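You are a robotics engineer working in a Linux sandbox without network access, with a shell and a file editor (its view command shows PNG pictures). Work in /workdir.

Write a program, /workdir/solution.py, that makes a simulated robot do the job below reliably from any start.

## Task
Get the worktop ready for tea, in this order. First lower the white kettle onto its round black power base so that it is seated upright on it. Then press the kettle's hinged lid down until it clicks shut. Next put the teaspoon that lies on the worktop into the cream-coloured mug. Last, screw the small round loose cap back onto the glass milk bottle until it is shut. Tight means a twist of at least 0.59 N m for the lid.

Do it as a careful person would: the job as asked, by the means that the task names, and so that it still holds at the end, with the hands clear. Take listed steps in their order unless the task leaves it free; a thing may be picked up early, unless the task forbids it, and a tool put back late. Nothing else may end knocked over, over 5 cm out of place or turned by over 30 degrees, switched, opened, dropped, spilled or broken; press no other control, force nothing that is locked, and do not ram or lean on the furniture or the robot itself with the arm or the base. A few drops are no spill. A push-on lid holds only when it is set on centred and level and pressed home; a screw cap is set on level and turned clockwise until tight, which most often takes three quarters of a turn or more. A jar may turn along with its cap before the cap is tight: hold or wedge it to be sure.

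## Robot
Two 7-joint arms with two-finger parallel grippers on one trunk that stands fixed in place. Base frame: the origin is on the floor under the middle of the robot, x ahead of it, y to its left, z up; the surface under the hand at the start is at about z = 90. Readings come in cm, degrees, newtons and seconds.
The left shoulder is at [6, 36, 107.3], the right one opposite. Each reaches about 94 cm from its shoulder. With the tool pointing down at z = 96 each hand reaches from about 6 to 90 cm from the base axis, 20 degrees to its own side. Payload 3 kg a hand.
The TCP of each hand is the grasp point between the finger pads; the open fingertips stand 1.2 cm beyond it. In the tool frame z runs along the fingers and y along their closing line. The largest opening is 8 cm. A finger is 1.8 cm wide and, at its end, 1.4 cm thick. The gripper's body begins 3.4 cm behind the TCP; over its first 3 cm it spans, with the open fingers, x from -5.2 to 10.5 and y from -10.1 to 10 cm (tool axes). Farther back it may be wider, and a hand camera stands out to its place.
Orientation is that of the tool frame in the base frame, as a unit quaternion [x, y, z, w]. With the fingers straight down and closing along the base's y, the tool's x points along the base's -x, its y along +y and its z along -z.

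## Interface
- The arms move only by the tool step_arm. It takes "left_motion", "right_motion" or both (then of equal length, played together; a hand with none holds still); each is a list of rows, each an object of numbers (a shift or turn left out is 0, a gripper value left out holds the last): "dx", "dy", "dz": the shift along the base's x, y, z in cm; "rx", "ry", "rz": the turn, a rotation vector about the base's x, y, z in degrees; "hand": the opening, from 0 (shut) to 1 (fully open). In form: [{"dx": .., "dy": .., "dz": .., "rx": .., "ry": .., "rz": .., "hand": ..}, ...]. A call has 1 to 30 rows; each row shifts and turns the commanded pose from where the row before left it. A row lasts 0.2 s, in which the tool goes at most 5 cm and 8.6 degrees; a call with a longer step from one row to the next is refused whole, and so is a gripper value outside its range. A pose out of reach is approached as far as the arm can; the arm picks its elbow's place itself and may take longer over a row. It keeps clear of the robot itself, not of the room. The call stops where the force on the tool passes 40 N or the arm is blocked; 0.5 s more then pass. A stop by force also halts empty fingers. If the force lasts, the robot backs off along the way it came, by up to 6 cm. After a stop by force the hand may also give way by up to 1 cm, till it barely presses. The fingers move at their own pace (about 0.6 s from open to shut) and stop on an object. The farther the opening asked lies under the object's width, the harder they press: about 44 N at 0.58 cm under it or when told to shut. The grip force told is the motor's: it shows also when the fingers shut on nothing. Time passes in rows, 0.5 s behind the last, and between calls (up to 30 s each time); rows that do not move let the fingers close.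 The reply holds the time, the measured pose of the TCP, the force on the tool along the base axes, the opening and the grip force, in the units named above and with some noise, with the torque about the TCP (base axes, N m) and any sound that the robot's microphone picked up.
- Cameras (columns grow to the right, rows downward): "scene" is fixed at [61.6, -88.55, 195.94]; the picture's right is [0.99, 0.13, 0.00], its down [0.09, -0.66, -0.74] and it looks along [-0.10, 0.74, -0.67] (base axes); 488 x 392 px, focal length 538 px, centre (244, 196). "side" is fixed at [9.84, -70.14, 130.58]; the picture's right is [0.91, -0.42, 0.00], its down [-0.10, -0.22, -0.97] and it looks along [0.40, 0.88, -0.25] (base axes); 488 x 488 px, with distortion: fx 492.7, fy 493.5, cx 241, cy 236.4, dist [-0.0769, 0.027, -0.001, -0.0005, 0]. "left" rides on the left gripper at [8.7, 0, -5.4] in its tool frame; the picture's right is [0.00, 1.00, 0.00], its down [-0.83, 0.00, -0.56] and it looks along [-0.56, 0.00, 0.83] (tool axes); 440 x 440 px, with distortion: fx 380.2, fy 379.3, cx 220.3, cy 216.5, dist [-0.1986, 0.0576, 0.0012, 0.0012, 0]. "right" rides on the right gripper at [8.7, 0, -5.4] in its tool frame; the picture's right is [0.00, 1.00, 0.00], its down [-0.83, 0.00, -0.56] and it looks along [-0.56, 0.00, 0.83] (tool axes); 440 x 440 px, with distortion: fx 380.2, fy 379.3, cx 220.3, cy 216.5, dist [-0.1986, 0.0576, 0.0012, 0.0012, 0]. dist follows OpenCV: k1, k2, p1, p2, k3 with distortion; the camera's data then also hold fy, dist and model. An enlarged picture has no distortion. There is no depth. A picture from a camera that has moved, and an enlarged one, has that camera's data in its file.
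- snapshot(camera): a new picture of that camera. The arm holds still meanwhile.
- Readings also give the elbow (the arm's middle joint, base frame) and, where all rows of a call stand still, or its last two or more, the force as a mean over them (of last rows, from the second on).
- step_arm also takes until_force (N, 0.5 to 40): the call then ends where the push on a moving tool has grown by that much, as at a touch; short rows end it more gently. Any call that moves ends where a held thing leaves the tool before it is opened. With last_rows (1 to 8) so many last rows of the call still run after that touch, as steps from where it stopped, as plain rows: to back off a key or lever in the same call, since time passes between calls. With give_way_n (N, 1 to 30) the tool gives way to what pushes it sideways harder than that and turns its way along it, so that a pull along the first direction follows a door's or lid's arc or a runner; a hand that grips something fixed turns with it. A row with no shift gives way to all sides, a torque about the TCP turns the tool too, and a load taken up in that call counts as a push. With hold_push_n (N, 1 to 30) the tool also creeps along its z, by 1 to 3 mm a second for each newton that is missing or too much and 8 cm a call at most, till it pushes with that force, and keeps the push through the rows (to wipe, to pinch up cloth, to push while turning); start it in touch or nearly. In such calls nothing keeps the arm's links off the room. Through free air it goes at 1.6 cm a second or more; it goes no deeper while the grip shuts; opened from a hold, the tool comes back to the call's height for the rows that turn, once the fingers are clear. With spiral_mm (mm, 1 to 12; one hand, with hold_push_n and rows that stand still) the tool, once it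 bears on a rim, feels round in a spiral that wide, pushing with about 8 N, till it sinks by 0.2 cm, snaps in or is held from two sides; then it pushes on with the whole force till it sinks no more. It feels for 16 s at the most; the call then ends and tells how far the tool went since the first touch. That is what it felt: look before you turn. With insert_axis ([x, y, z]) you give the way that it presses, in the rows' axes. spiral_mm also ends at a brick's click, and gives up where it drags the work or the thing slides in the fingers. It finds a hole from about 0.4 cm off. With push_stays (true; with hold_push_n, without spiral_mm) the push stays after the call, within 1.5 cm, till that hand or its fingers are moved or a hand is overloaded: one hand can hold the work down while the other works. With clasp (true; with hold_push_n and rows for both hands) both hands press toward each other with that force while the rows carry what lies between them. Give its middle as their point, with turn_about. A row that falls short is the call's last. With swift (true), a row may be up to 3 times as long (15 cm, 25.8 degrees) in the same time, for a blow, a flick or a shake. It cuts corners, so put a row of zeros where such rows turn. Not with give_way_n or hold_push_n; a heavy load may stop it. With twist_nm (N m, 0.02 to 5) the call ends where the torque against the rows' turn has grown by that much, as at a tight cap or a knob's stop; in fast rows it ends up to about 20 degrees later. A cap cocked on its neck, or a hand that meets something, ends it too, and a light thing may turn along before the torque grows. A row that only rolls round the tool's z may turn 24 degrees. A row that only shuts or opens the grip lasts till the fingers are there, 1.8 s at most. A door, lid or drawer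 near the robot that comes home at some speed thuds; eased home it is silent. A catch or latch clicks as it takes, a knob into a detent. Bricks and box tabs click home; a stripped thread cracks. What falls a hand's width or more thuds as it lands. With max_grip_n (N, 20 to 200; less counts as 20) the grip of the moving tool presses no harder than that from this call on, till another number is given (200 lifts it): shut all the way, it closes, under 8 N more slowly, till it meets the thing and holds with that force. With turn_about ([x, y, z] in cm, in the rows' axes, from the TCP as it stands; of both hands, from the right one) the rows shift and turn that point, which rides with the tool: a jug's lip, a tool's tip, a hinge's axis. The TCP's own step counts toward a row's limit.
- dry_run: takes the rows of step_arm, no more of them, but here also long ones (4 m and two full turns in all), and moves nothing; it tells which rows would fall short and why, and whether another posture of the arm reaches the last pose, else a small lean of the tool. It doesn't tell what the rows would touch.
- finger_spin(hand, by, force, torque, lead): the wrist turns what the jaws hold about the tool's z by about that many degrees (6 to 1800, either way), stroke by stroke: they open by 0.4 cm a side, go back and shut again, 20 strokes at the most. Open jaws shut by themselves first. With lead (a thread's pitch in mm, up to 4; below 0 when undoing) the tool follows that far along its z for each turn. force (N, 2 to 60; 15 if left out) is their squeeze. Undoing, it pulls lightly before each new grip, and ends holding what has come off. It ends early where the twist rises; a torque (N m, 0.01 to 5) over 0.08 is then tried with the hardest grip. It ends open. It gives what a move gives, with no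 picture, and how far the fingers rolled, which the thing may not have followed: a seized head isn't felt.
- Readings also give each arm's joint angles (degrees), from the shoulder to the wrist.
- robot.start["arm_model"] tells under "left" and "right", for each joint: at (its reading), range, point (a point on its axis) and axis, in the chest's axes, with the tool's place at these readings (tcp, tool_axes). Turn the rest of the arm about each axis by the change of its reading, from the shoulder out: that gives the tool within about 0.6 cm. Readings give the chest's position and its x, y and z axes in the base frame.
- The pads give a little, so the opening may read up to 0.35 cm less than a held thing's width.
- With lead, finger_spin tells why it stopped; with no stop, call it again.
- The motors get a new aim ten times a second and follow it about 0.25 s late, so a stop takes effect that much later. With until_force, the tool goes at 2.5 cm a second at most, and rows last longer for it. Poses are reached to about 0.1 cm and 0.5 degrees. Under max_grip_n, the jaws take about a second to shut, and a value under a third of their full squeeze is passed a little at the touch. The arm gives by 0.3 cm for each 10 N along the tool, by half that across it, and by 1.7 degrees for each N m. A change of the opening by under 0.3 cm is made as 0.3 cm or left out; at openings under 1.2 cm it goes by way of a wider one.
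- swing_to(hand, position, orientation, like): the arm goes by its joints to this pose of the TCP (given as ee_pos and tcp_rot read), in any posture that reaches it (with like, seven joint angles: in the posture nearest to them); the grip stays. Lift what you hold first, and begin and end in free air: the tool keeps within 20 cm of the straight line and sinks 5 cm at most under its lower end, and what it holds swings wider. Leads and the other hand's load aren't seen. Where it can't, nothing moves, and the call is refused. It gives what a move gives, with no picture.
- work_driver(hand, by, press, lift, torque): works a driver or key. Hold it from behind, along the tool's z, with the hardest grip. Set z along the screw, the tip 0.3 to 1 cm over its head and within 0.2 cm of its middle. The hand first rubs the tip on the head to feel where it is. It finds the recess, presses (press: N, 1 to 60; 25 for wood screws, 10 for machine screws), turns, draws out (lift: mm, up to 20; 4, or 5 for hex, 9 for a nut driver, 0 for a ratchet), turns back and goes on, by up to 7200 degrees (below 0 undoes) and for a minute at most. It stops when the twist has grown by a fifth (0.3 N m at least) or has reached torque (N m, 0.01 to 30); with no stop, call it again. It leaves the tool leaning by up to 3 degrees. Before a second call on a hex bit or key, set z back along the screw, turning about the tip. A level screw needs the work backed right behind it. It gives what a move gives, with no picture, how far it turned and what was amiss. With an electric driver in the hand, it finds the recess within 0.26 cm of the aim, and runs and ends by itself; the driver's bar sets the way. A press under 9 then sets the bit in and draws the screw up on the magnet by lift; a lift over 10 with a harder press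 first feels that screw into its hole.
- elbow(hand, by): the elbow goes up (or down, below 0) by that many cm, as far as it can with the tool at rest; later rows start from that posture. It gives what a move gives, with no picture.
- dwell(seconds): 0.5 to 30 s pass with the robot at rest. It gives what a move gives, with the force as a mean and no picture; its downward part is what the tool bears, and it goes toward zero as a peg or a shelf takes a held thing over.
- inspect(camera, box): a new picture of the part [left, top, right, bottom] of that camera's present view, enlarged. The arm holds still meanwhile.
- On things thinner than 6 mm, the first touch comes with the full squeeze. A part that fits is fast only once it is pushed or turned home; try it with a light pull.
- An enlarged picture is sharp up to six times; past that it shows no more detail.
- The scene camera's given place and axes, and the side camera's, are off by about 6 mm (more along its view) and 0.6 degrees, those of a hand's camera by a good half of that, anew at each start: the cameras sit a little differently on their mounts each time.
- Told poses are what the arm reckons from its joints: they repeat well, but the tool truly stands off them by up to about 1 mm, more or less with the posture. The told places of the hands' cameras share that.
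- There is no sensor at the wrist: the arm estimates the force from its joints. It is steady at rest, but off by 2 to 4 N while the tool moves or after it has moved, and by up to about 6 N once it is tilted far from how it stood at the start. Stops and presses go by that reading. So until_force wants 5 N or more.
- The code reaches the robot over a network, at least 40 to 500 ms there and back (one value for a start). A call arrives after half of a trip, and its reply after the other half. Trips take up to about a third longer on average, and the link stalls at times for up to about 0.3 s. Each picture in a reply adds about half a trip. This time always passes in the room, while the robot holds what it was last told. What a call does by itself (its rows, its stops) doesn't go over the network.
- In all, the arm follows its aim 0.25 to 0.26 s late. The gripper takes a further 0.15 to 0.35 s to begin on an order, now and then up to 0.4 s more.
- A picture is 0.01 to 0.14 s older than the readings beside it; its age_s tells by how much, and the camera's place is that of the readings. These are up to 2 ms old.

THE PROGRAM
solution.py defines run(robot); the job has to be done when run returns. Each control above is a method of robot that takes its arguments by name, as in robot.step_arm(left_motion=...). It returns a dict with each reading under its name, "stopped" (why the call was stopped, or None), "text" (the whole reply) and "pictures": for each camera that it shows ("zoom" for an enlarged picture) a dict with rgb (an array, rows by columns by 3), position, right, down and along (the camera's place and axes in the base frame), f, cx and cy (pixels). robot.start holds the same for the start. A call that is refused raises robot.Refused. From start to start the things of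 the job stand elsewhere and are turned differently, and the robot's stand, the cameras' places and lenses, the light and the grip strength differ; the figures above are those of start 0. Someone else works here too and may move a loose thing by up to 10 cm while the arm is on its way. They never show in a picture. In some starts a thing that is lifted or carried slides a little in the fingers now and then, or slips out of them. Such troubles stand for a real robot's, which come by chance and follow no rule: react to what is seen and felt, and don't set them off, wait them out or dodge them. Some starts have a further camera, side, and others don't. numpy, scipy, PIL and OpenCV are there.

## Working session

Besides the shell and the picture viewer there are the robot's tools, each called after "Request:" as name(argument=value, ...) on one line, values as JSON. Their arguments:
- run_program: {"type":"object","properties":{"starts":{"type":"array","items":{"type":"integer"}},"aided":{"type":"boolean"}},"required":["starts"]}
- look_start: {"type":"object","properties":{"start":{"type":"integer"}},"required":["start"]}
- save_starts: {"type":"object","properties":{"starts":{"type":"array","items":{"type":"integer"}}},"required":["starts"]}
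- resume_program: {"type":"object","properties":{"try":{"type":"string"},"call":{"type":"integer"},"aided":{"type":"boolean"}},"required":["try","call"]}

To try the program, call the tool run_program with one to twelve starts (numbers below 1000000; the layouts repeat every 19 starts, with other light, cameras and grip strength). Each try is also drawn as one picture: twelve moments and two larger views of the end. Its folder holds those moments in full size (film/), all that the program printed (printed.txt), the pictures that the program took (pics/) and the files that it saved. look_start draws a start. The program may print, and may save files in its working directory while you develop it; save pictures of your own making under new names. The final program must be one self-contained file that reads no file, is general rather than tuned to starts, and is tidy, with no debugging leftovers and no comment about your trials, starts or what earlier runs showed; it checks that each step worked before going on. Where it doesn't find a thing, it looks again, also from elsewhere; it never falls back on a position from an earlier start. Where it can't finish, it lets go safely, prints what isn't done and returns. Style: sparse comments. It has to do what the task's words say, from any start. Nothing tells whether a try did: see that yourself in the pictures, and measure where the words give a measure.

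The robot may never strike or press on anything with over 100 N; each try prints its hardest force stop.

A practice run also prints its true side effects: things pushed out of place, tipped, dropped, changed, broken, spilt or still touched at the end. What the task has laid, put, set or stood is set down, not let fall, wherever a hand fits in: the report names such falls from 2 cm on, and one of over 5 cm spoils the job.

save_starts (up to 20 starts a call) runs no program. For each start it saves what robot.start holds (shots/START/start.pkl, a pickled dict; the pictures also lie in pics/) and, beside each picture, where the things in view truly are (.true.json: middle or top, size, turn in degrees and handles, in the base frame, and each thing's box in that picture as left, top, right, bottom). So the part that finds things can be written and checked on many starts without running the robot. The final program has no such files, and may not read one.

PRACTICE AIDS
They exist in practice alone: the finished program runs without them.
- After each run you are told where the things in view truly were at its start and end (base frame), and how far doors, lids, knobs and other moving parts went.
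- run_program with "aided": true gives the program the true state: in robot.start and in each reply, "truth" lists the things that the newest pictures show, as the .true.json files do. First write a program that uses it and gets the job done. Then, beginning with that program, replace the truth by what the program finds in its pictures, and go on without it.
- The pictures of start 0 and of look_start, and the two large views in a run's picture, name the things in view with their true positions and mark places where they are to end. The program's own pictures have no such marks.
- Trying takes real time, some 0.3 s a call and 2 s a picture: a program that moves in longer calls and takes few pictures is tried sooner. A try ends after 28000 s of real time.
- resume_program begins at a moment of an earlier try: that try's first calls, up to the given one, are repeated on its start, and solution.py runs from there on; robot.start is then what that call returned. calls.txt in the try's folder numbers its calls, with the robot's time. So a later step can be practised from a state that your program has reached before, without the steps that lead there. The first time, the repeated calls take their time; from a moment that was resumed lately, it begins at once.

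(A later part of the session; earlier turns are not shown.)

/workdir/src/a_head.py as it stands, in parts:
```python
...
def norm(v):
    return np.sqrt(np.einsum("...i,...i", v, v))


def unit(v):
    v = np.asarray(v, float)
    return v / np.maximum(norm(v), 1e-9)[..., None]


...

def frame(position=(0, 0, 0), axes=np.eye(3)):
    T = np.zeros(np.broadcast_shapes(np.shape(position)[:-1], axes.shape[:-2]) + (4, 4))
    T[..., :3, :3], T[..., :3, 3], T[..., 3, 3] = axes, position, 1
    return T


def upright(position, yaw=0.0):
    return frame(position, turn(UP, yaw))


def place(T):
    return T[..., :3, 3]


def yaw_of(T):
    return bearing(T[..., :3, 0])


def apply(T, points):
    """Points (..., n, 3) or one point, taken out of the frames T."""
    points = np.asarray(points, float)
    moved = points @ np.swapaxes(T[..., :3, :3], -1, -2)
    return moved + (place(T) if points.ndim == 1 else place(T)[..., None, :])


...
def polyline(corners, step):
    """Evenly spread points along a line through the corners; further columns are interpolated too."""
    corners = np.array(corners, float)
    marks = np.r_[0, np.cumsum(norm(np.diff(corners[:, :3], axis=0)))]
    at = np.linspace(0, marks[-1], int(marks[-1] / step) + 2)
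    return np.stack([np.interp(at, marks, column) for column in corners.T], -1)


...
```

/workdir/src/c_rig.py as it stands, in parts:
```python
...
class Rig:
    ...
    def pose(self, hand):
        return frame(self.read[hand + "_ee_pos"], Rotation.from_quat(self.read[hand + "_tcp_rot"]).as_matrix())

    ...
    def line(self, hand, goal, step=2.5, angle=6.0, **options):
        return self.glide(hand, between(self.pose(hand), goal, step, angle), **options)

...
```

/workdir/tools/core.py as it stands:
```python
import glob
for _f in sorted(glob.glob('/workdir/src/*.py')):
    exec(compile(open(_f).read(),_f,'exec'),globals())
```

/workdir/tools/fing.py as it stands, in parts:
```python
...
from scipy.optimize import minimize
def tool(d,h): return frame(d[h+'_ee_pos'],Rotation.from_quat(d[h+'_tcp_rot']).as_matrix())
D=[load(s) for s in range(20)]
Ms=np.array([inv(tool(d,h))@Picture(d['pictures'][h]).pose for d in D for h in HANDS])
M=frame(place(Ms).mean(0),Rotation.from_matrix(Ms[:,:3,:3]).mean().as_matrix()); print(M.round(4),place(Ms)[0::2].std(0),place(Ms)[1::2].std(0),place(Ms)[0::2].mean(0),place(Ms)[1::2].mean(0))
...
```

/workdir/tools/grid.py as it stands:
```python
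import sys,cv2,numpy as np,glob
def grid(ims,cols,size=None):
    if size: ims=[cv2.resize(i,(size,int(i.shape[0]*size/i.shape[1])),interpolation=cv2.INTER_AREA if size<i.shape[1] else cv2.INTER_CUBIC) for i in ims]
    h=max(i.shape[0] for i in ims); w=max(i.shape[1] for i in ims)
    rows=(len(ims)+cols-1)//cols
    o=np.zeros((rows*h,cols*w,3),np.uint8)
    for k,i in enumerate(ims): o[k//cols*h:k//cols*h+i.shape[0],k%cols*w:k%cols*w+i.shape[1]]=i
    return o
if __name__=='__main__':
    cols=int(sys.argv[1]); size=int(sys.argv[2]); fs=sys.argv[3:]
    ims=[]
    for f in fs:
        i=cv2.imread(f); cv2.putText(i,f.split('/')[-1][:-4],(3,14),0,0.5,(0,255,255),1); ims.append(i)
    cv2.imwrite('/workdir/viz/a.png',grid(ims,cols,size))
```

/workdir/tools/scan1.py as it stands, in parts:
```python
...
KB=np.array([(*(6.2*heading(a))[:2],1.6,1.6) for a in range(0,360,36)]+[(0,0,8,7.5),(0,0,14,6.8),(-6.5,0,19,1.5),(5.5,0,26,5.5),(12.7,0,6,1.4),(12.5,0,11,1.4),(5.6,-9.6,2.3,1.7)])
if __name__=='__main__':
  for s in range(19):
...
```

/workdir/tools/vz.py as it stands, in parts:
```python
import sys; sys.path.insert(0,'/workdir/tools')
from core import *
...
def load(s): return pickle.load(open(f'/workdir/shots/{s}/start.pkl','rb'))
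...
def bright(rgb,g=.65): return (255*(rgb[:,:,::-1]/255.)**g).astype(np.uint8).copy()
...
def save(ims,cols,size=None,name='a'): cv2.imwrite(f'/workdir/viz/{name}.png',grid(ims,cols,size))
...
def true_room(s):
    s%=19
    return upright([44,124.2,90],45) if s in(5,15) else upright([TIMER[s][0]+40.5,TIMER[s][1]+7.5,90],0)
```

View /workdir/viz/a.png

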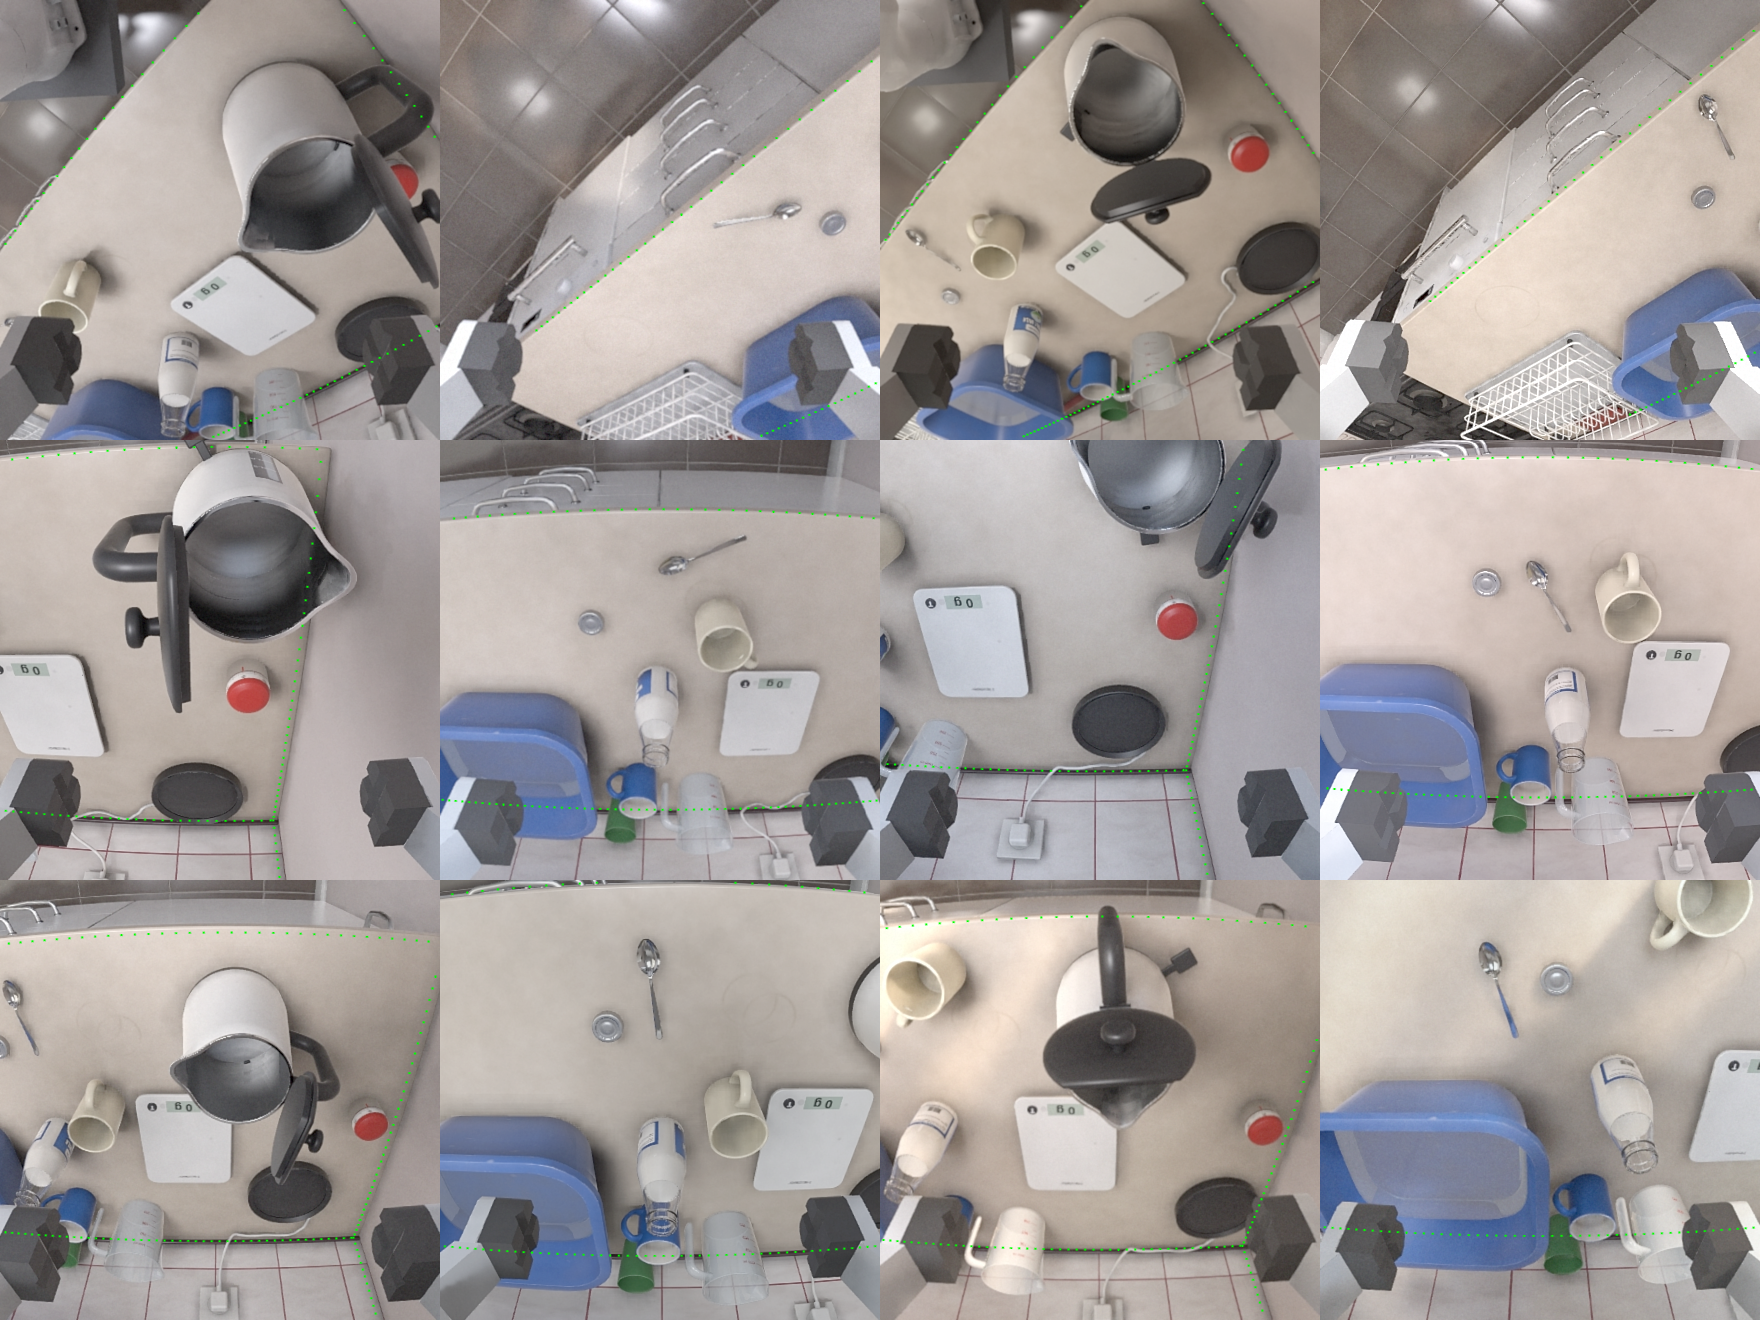

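```bash
cd /workdir; cat > src/d_picture.py <<'EOF'


# ---------------------------------------------------------------- pictures

# Edges of a finger pad, as pairs of ends in the tool frame, with y counted from the pad's face.
PAD_EDGES = np.array([
    ((0.90, -0.045, 1.00), (0.90, 0.945, 1.02)), ((0.89, 1.003, 0.90), (0.89, 1.007, -0.51)),
    ((0.82, 0.909, -0.51), (-0.85, 0.901, -0.51)), ((-0.86, 0.888, -0.52), (-0.85, 0.092, -0.50)),
    ((-0.87, 0.060, -0.50), (-0.87, 0.048, 0.12)), ((-0.49, -0.111, 0.48), (0.01, -0.293, 0.54))])
FINGER_HULL = np.array([(x, y, z) for x in (-1.1, 1.1)
                        for y, z in ((-0.4, 1.2), (1.7, 1.2), (-0.4, -0.6), (1.3, -3), (3.2, -3))])


def sample(image, pixels):
    """Bilinear values of an image at pixels (..., 2)."""
    flat = pixels.reshape(-1, 2).astype(np.float32)
    padded = np.resize(flat, (-(-len(flat) // 512), 512, 2))
    values = cv2.remap(image, padded, None, cv2.INTER_LINEAR, borderMode=cv2.BORDER_REPLICATE)
    return values.reshape((-1,) + image.shape[2:])[:len(flat)].reshape(pixels.shape[:-1] + image.shape[2:])


def blur(image, sigma):
    return cv2.GaussianBlur(image, (0, 0), sigma)


def tensor(tones, sigma):
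    """Squared gradients (xx, xy, yy) of an image, summed over its channels."""
    smooth = blur(tones, sigma)
    gx, gy = (cv2.Scharr(smooth, cv2.CV_32F, *order, scale=sigma / 32) for order in ((1, 0), (0, 1)))
    return np.stack([(gx * gx).sum(-1), (gx * gy).sum(-1), (gy * gy).sum(-1)], -1)


def lattice(*steps, count=2):
    """Offsets on a regular grid; a step of zero leaves that axis out."""
    return np.array(list(itertools.product(*(np.arange(-count, count + 1) * s if s else [0.0] for s in steps))))


class Picture:
    """A picture with its camera's pose; its tones are log brightness, redness and blueness."""

    def __init__(self, data, pose):
        self.pose, self.eye = pose, place(pose)
        self.focal = np.array([data["f"], data.get("fy", data["f"])])
        self.centre = np.array([data["cx"], data["cy"]])
        self.lens = data.get("dist", [0.0] * 5)
        red, green, blue = np.log(np.moveaxis(data["rgb"], -1, 0).astype(np.float32) + 12)
        self.tones = np.stack([(red + 2 * green + blue) / 4, red - green, blue - (red + green) / 2], -1)
        self.usable = np.pad(np.ones(np.array(red.shape) - 6, np.float32), 3)
        self.tensors = {}

    def pixels(self, points):
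        local = (points - self.eye) @ self.pose[:3, :3]
        depth = np.maximum(local[..., 2], 0.01)
        x, y = local[..., 0] / depth, local[..., 1] / depth
        k1, k2, p1, p2, k3 = self.lens
        r2 = np.minimum(x * x + y * y, 1.5)
        gain = 1 + r2 * (k1 + r2 * (k2 + r2 * k3))
        bent = np.stack([x * gain + 2 * p1 * x * y + p2 * (r2 + 2 * x * x),
                         y * gain + 2 * p2 * x * y + p1 * (r2 + 2 * y * y)], -1)
        return np.clip(bent * self.focal + self.centre, -999, 1999)

    def scale(self, point):
        """Pixels to a centimetre at a point."""
        return self.focal[0] / norm(point - self.eye)

    def blank(self, corners):
        cv2.fillConvexPoly(self.usable, cv2.convexHull(self.pixels(corners).astype(np.int32)), 0)

    def colours(self, points):
        """Tones at points, and which of the points are in view."""
        pixels = self.pixels(points)
        return sample(self.tones, pixels), sample(self.usable, pixels)

    def edges(self, points, tangents, width):
        """Squared gradient across and along curves at their points, and which points are in view."""
        sigma = min((0.9, 1.4, 2.2, 3.5, 5.5), key=lambda s: abs(s - width))
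        if sigma not in self.tensors:
            self.tensors[sigma] = tensor(self.tones, sigma)
        pixels = self.pixels(points)
        u, v = np.moveaxis(unit(self.pixels(points + 0.05 * tangents) - pixels), -1, 0)
        xx, xy, yy = np.moveaxis(sample(self.tensors[sigma], pixels), -1, 0)
        along = np.maximum(xx * u * u + 2 * xy * u * v + yy * v * v, 0)
        return np.maximum(xx + yy - along, 0), along, sample(self.usable, pixels)

    def strength(self, poses, points, tangents, width):
        """How strong the edges are under curves set at each of the poses; made to be climbed."""
        across, _, seen = self.edges(apply(poses, points), tangents @ np.swapaxes(poses[..., :3, :3], -1, -2), width)
        return (np.log1p(across / 0.012 ** 2) * seen).sum(-1), seen.sum(-1)


def camera_pose(data):
    axes = np.array([data["right"], data["down"], data["along"]]).T
    return frame(data["position"], Rotation.from_matrix(axes).as_matrix())


def true_mount(data, mount, opening):
    """Where a hand's camera really sits on the tool, from the finger pads in its picture."""
    ends = PAD_EDGES + [0, opening / 2, 0]
    ends = np.concatenate([ends, ends * [1, -1, 1]])
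    lines = [polyline(pair, 0.12)[1:-1] for pair in ends]
    points = np.vstack(lines)
    tangents = np.vstack([np.tile(unit(b - a), (len(line), 1)) for (a, b), line in zip(ends, lines)])
    for step, count in ((0.13, 6), (0.06, 2), (0.03, 2), (0.012, 2)):
        offsets = lattice(step, step, 1.7 * step, 5 * step * (count == 2), count=count)
        trials = mount @ upright(offsets[:, :3], offsets[:, 3])
        total, seen = Picture(data, mount).strength(mount @ inv(trials), points, tangents, 25 * step + 0.6)
        mount = trials[np.argmax(total / (seen + 10))]
    return mount


class Chart:
    """Level sections through the room as the pictures show them, on a grid in a given frame."""

    def __init__(self, pictures, pose, x_range, y_range, density):
        self.pictures, self.pose, self.density = pictures, pose, density
        self.x, self.y = np.meshgrid(np.arange(*x_range, 1 / density), np.arange(*y_range, 1 / density))
        self.sections = {}

    def section(self, height):
        """Edge directions (as cosine and sine of twice the normal's angle) and tones, summed over the
        pictures, and the number of pictures that show each cell."""
        if height not in self.sections:
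            points = apply(self.pose, xyz(self.x, self.y, height))
            field, tones, count = 0, 0, 0
            for picture in self.pictures:
                colours, seen = picture.colours(points)
                xx, xy, yy = np.moveaxis(tensor(colours, 1.0), -1, 0)
                seen = cv2.erode(seen, np.ones((5, 5)))
                field = field + np.stack([xx - yy, 2 * xy], -1) * (seen / (xx + yy + 0.015 ** 2))[..., None]
                tones, count = tones + colours * seen[..., None], count + seen
            self.sections[height] = field, tones, count
        return self.sections[height]
EOF
cat > /tmp/room.py <<'EOF'
import sys; sys.path.insert(0,'/workdir/tools')
from vz import *
def tool(d,h): return frame(d[h+'_ee_pos'],Rotation.from_quat(d[h+'_tcp_rot']).as_matrix())
def pics(d):
    out=[]
    for h in HANDS:
        data=d['pictures'][h]; T=tool(d,h); m=true_mount(data,inv(T)@camera_pose(data),8); p=Picture(data,T@m); p.rgb=data['rgb']
        for s in(-1,1): p.blank(apply(T,(FINGER_HULL+[0,4,0])*[1,s,1]))
        out.append(p)
    for c in('scene','side'):
        if c in d['pictures']: data=d['pictures'][c]; p=Picture(data,camera_pose(data)); p.rgb=data['rgb']; out.append(p)
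    return out
if __name__=='__main__':
  ims=[]
  for s in (5,15,9,14,12,7):
    d=load(s); P=pics(d)
    ch=Chart(P[:2],upright([0,0,90]),(-30,140),(-60,140),2.5)
    f,t,c=ch.section(0)
    ims.append(np.clip(np.exp(t[...,0]/np.maximum(c,1e-3))*1.3,0,255).astype(np.uint8)[::-1,:,None].repeat(3,2))
    ims.append(np.clip(norm(f)*150,0,255).astype(np.uint8)[::-1,:,None].repeat(3,2))
  save(ims,4)
EOF
python3 /tmp/room.py
```

```text
(no output)
```

View /workdir/viz/a.png

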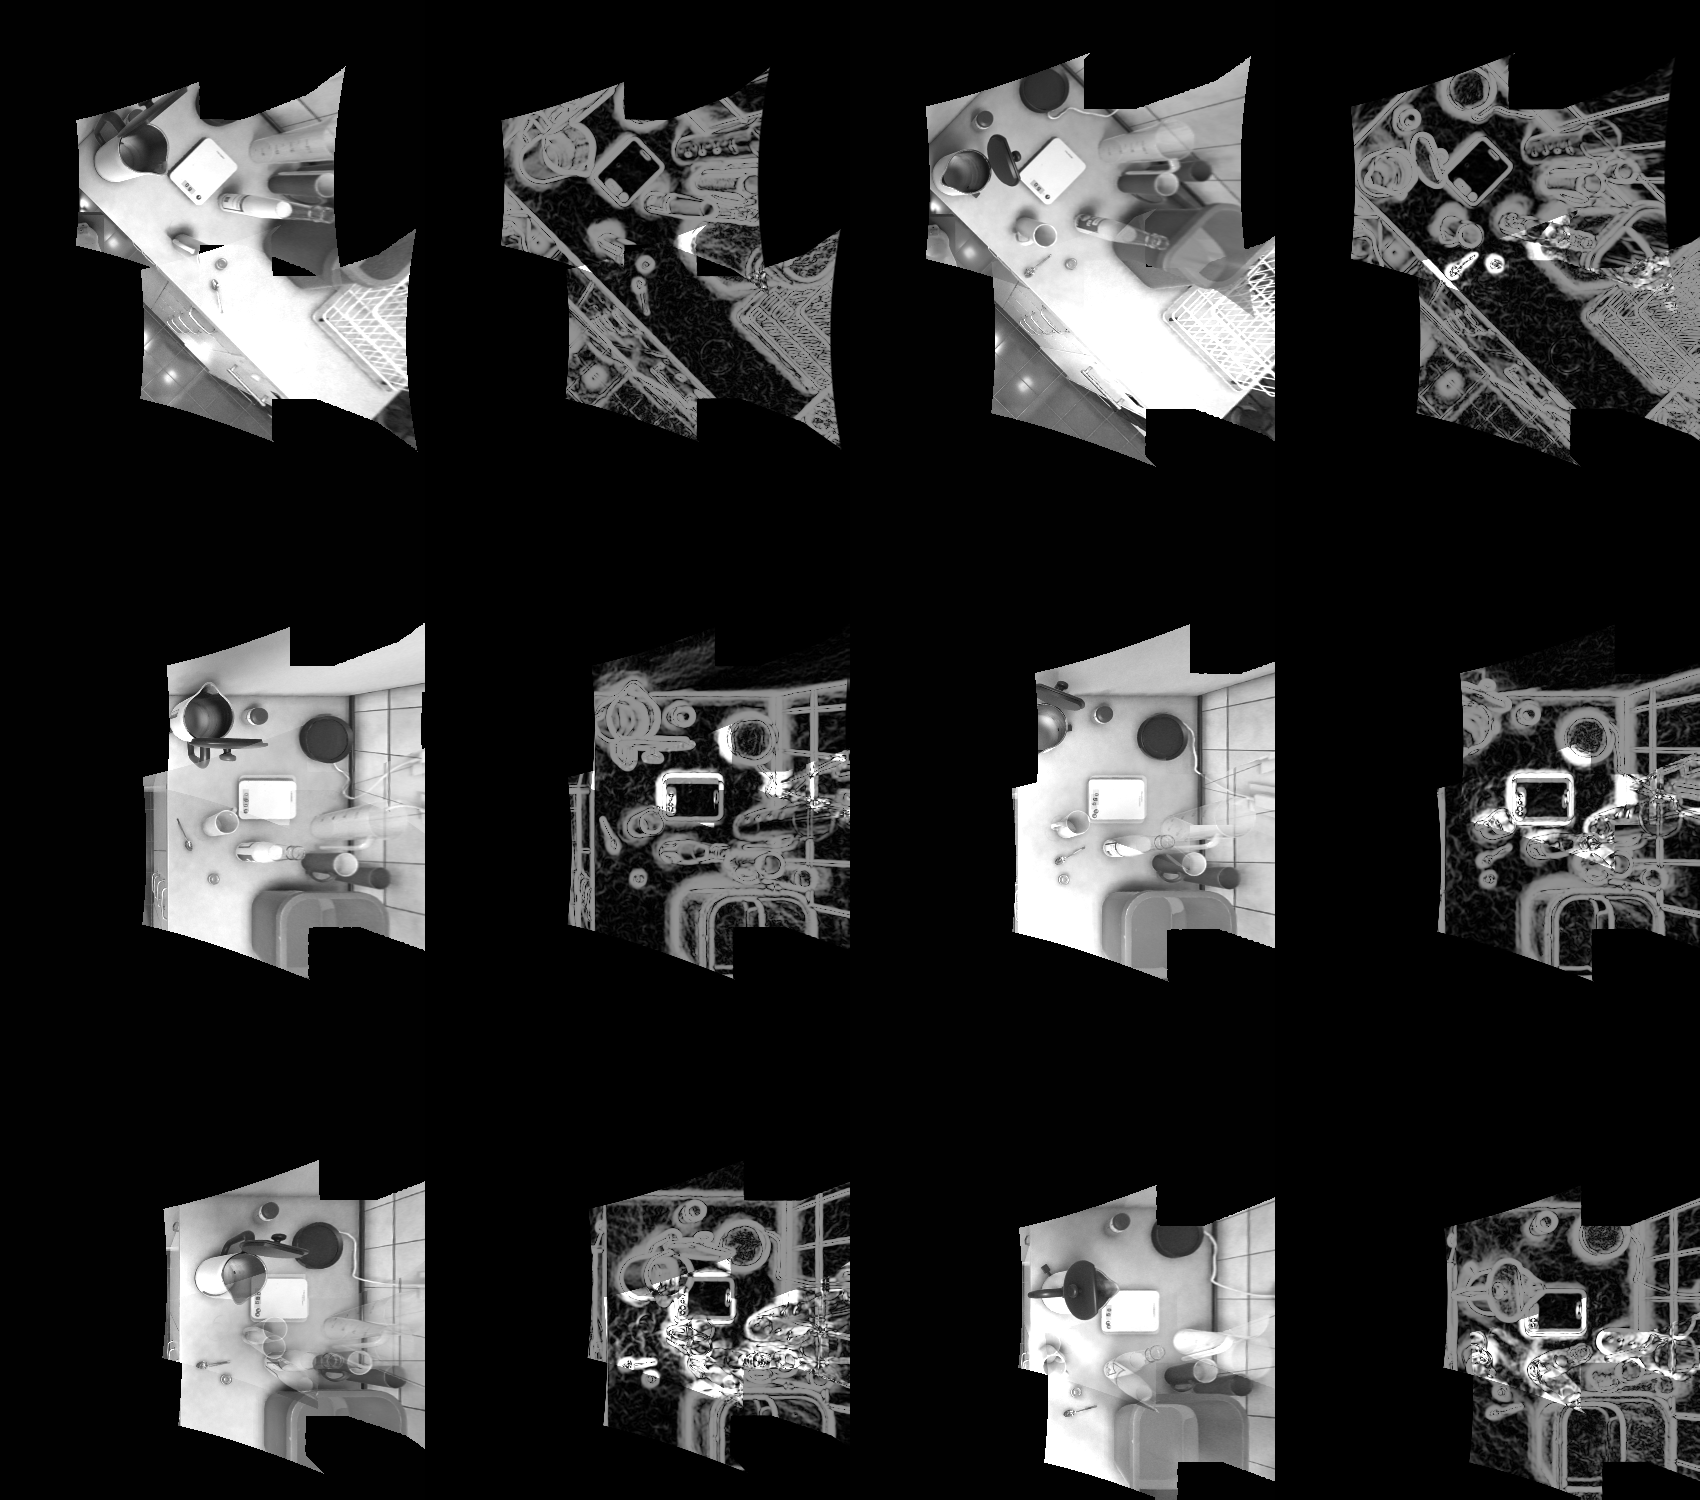

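```bash
cd /workdir; python3 - <<'EOF'
import re
s=open('src/d_picture.py').read()
s=s.replace('''    """Squared gradients (xx, xy, yy) of an image, summed over its channels."""
    smooth = blur(tones, sigma)
''','''    """Squared gradients (xx, xy, yy) of an image without its soft shading, summed over the channels."""
    smooth = blur(tones, sigma) - blur(tones, 2.5 * sigma)
''')
open('/tmp/alt.py','w').write(s)
EOF
cat > /tmp/room2.py <<'EOF'
import sys; sys.path.insert(0,'/tmp')
from room import *
def aligned(P,poses,pts,tan,width,eps=.02):
    tot=0;n=0
    for p in P:
        a,l,seen=p.edges(apply(poses,pts),tan@np.swapaxes(poses[...,:3,:3],-1,-2),width)
        tot=tot+((a-3*l)/(a+3*l+eps**2)).clip(-.3)*seen; n=n+seen
    return tot,n
def find_room(P,dbg=False):
    A,X=np.meshgrid(np.arange(-70,70.1,1.),np.arange(85,150,.7),indexing='ij')
    poses=upright([0,0,TOP],A)@frame(xyz(X,0,0))
    y=np.arange(-50,50,3.)
    t,n=aligned(P[:2],poses,xyz(-72.5,y,0),np.tile(LEFT,(len(y),1)),2.2); front=t.sum(-1)
    back=0
    for p in P[:2]:
        c=[p.colours(apply(poses,xyz(x,y,z))) for x,z in((-2.5,0),(-.4,.3),(0,2.5))]
        back=back+(np.clip((np.minimum(c[0][0][...,0],c[2][0][...,0])-c[1][0][...,0])/.5,0,1)*c[0][1]*c[2][1]).sum(-1)
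    S=front+1.5*back
    i=np.unravel_index(S.argmax(),S.shape); a,x=A[i],X[i]
    far=(abs(A-a)>4)|(abs(X-x)>3)
    Y=np.arange(40,110,.4); poses=upright([0,0,TOP],a)@frame(xyz(x,Y,0))
    xs=np.arange(-72,0,2.); zs=np.arange(1,40,2.)
    t,n=aligned(P,poses,np.vstack([xyz(xs,0,0),xyz(0,0,zs)]),np.vstack([np.tile(AHEAD,(len(xs),1)),np.tile(UP,(len(zs),1))]),1.4,.012); L=t.sum(-1)
    j=L.argmax()
    return poses[j],(S.max(),front[i],back[i],S[far].max(),L[j],L[abs(Y-Y[j])>3].max(),Y[abs(Y-Y[j])>3][L[abs(Y-Y[j])>3].argmax()]-Y[j])
if __name__=='__main__':
  for s in range(20):
    d=load(s); t0=time.time(); P=pics(d); t1=time.time(); R,q=find_room(P); E=inv(true_room(s))@R
    print(s,place(E),yaw_of(E).round(1),np.array(q),'%.1f %.1f'%(t1-t0,time.time()-t1))
EOF
python3 /tmp/room2.py
```

```text
0 [0.  1.7 0. ] 0.0 [48.71 18.75 19.98 23.21 65.3  47.41 -3.2 ] 0.2 0.3
1 [0.  1.9 0. ] 0.0 [34.69 14.39 13.53 21.43 54.83 24.26 -3.6 ] 0.2 0.3
2 [0.8 2.1 0. ] 0.0 [23.63  0.   15.75 15.69 77.44 27.73  3.6 ] 0.2 0.3
3 [-1.06  1.4   0.  ] 1.0 [26.41  0.   17.61 18.97 59.05 32.91  4.  ] 0.2 0.3
4 [-0.18  1.53  0.  ] 1.0 [22.69  0.   15.13 19.15 73.93 39.47 -3.2 ] 0.2 0.3
5 [0.36 3.29 0.  ] -0.0 [40.81 32.52  5.53 17.85 61.61 40.43 -5.2 ] 0.2 0.3
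6 [0.  0.5 0. ] 0.0 [63.73 31.12 21.74 36.37 80.24 36.18 -3.2 ] 0.2 0.3
7 [-0.1  2.1  0. ] 0.0 [32.29 14.71 11.72 18.21 47.27 45.57  3.2 ] 0.2 0.3
8 [0.  1.5 0. ] 0.0 [37.59 18.26 12.89 23.72 69.22 41.42 -3.6 ] 0.2 0.3
9 [0.  2.3 0. ] 0.0 [43.58 29.12  9.64 26.15 51.83 18.35 -3.2 ] 0.2 0.3
10 [0.  1.3 0. ] 0.0 [35.3  13.7  14.4  16.35 72.86 32.61  5.6 ] 0.2 0.3
11 [-1.09  2.49  0.  ] 1.0 [45.88 20.9  16.65 20.4  72.92 24.3   3.2 ] 0.2 0.3
12 [-1.19  2.69  0.  ] 1.0 [61.97 32.49 19.66 21.01 43.29 39.45 -3.2 ] 0.2 0.3
13 [-0.1  1.7  0. ] 0.0 [42.89 30.7   8.12 28.81 46.27 38.31  3.2 ] 0.2 0.3
14 [1.1  1.58 0.  ] -1.0 [45.18 15.98 19.47 25.03 78.55 32.96  3.2 ] 0.2 0.3
15 [0.36 0.89 0.  ] -0.0 [56.4  35.47 13.95 18.72 57.08 23.   -4.4 ] 0.2 0.3
16 [1.1  1.07 0.  ] -1.0 [28.8   0.   19.2  17.29 81.37 35.25 -3.6 ] 0.2 0.3
17 [12.   2.5  0. ] 0.0 [23.81 -2.96 17.85 22.82 42.39 20.37  3.2 ] 0.2 0.3
18 [1.79 1.17 0.  ] -1.0 [21.6   0.   14.4  20.6  94.36 17.63 -3.2 ] 0.2 0.3
19 [-0.98  1.6   0.  ] 1.0 [21.64  0.   14.42 19.09 56.06 23.17  4.  ] 0.2 0.3
```

```bash
cd /workdir; cat >> tools/vz.py <<'EOF'
def tool(d,h): return frame(d[h+'_ee_pos'],Rotation.from_quat(d[h+'_tcp_rot']).as_matrix())
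def startpics(d):
    out=[]
    for h in HANDS:
        data=d['pictures'][h]; T=tool(d,h); m=true_mount(data,inv(T)@camera_pose(data),8); p=Picture(data,T@m); p.rgb=data['rgb']
        for s in(-1,1): p.blank(apply(T,(FINGER_HULL+[0,4,0])*[1,s,1]))
        out.append(p)
    for c in('scene','side'):
        if c in d['pictures']: data=d['pictures'][c]; p=Picture(data,camera_pose(data)); p.rgb=data['rgb']; out.append(p)
    return out
def plane(p,F,axes,ur,vr,ppc,step=2,at=(0,0,0)):
    U,V=np.meshgrid(np.arange(ur[0],ur[1],1/ppc),np.arange(vr[1],vr[0],-1/ppc))
    P=np.zeros(U.shape+(3,))+at; P[...,axes[0]]=U; P[...,axes[1]]=V
    m=p.pixels(apply(F,P)).astype(np.float32); im=bright(cv2.remap(p.rgb,m,None,cv2.INTER_CUBIC)); o=im.copy()
    for a in np.arange(np.ceil(ur[0]/step)*step,ur[1]+.01,step):
        x=int(round((a-ur[0])*ppc)); cv2.line(o,(x,0),(x,o.shape[0]),(0,255,255),1); cv2.putText(im,'%g'%a,(x+1,10),0,0.35,(255,255,0),1)
    for a in np.arange(np.ceil(vr[0]/step)*step,vr[1]+.01,step):
        y=int(round((vr[1]-a)*ppc)); cv2.line(o,(0,y),(o.shape[1],y),(0,255,255),1); cv2.putText(im,'%g'%a,(0,y-1),0,0.35,(255,255,0),1)
    return cv2.addWeighted(im,0.82,o,0.18,0)
EOF
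python3 - <<'EOF'
import sys; sys.path.insert(0,'/workdir/tools')
from vz import *
ims=[]
for s in (6,17,12,2):
    P=startpics(load(s)); R=true_room(s)
    ims.append(plane(P[0],R,(0,1),(-20,8),(-20,8),15))
for s in (6,17,12,2):
    P=startpics(load(s)); R=true_room(s)
    ims.append(plane(P[0],R,(1,2),(-50,6),(-10,46),7.5,5))
for s in (6,9,12,13):
    P=startpics(load(s)); R=true_room(s)
    ims.append(plane(P[1],R,(0,1),(-84,-56),(-80,-52),15))
save(ims,4)
EOF
```

```text
(no output)
```

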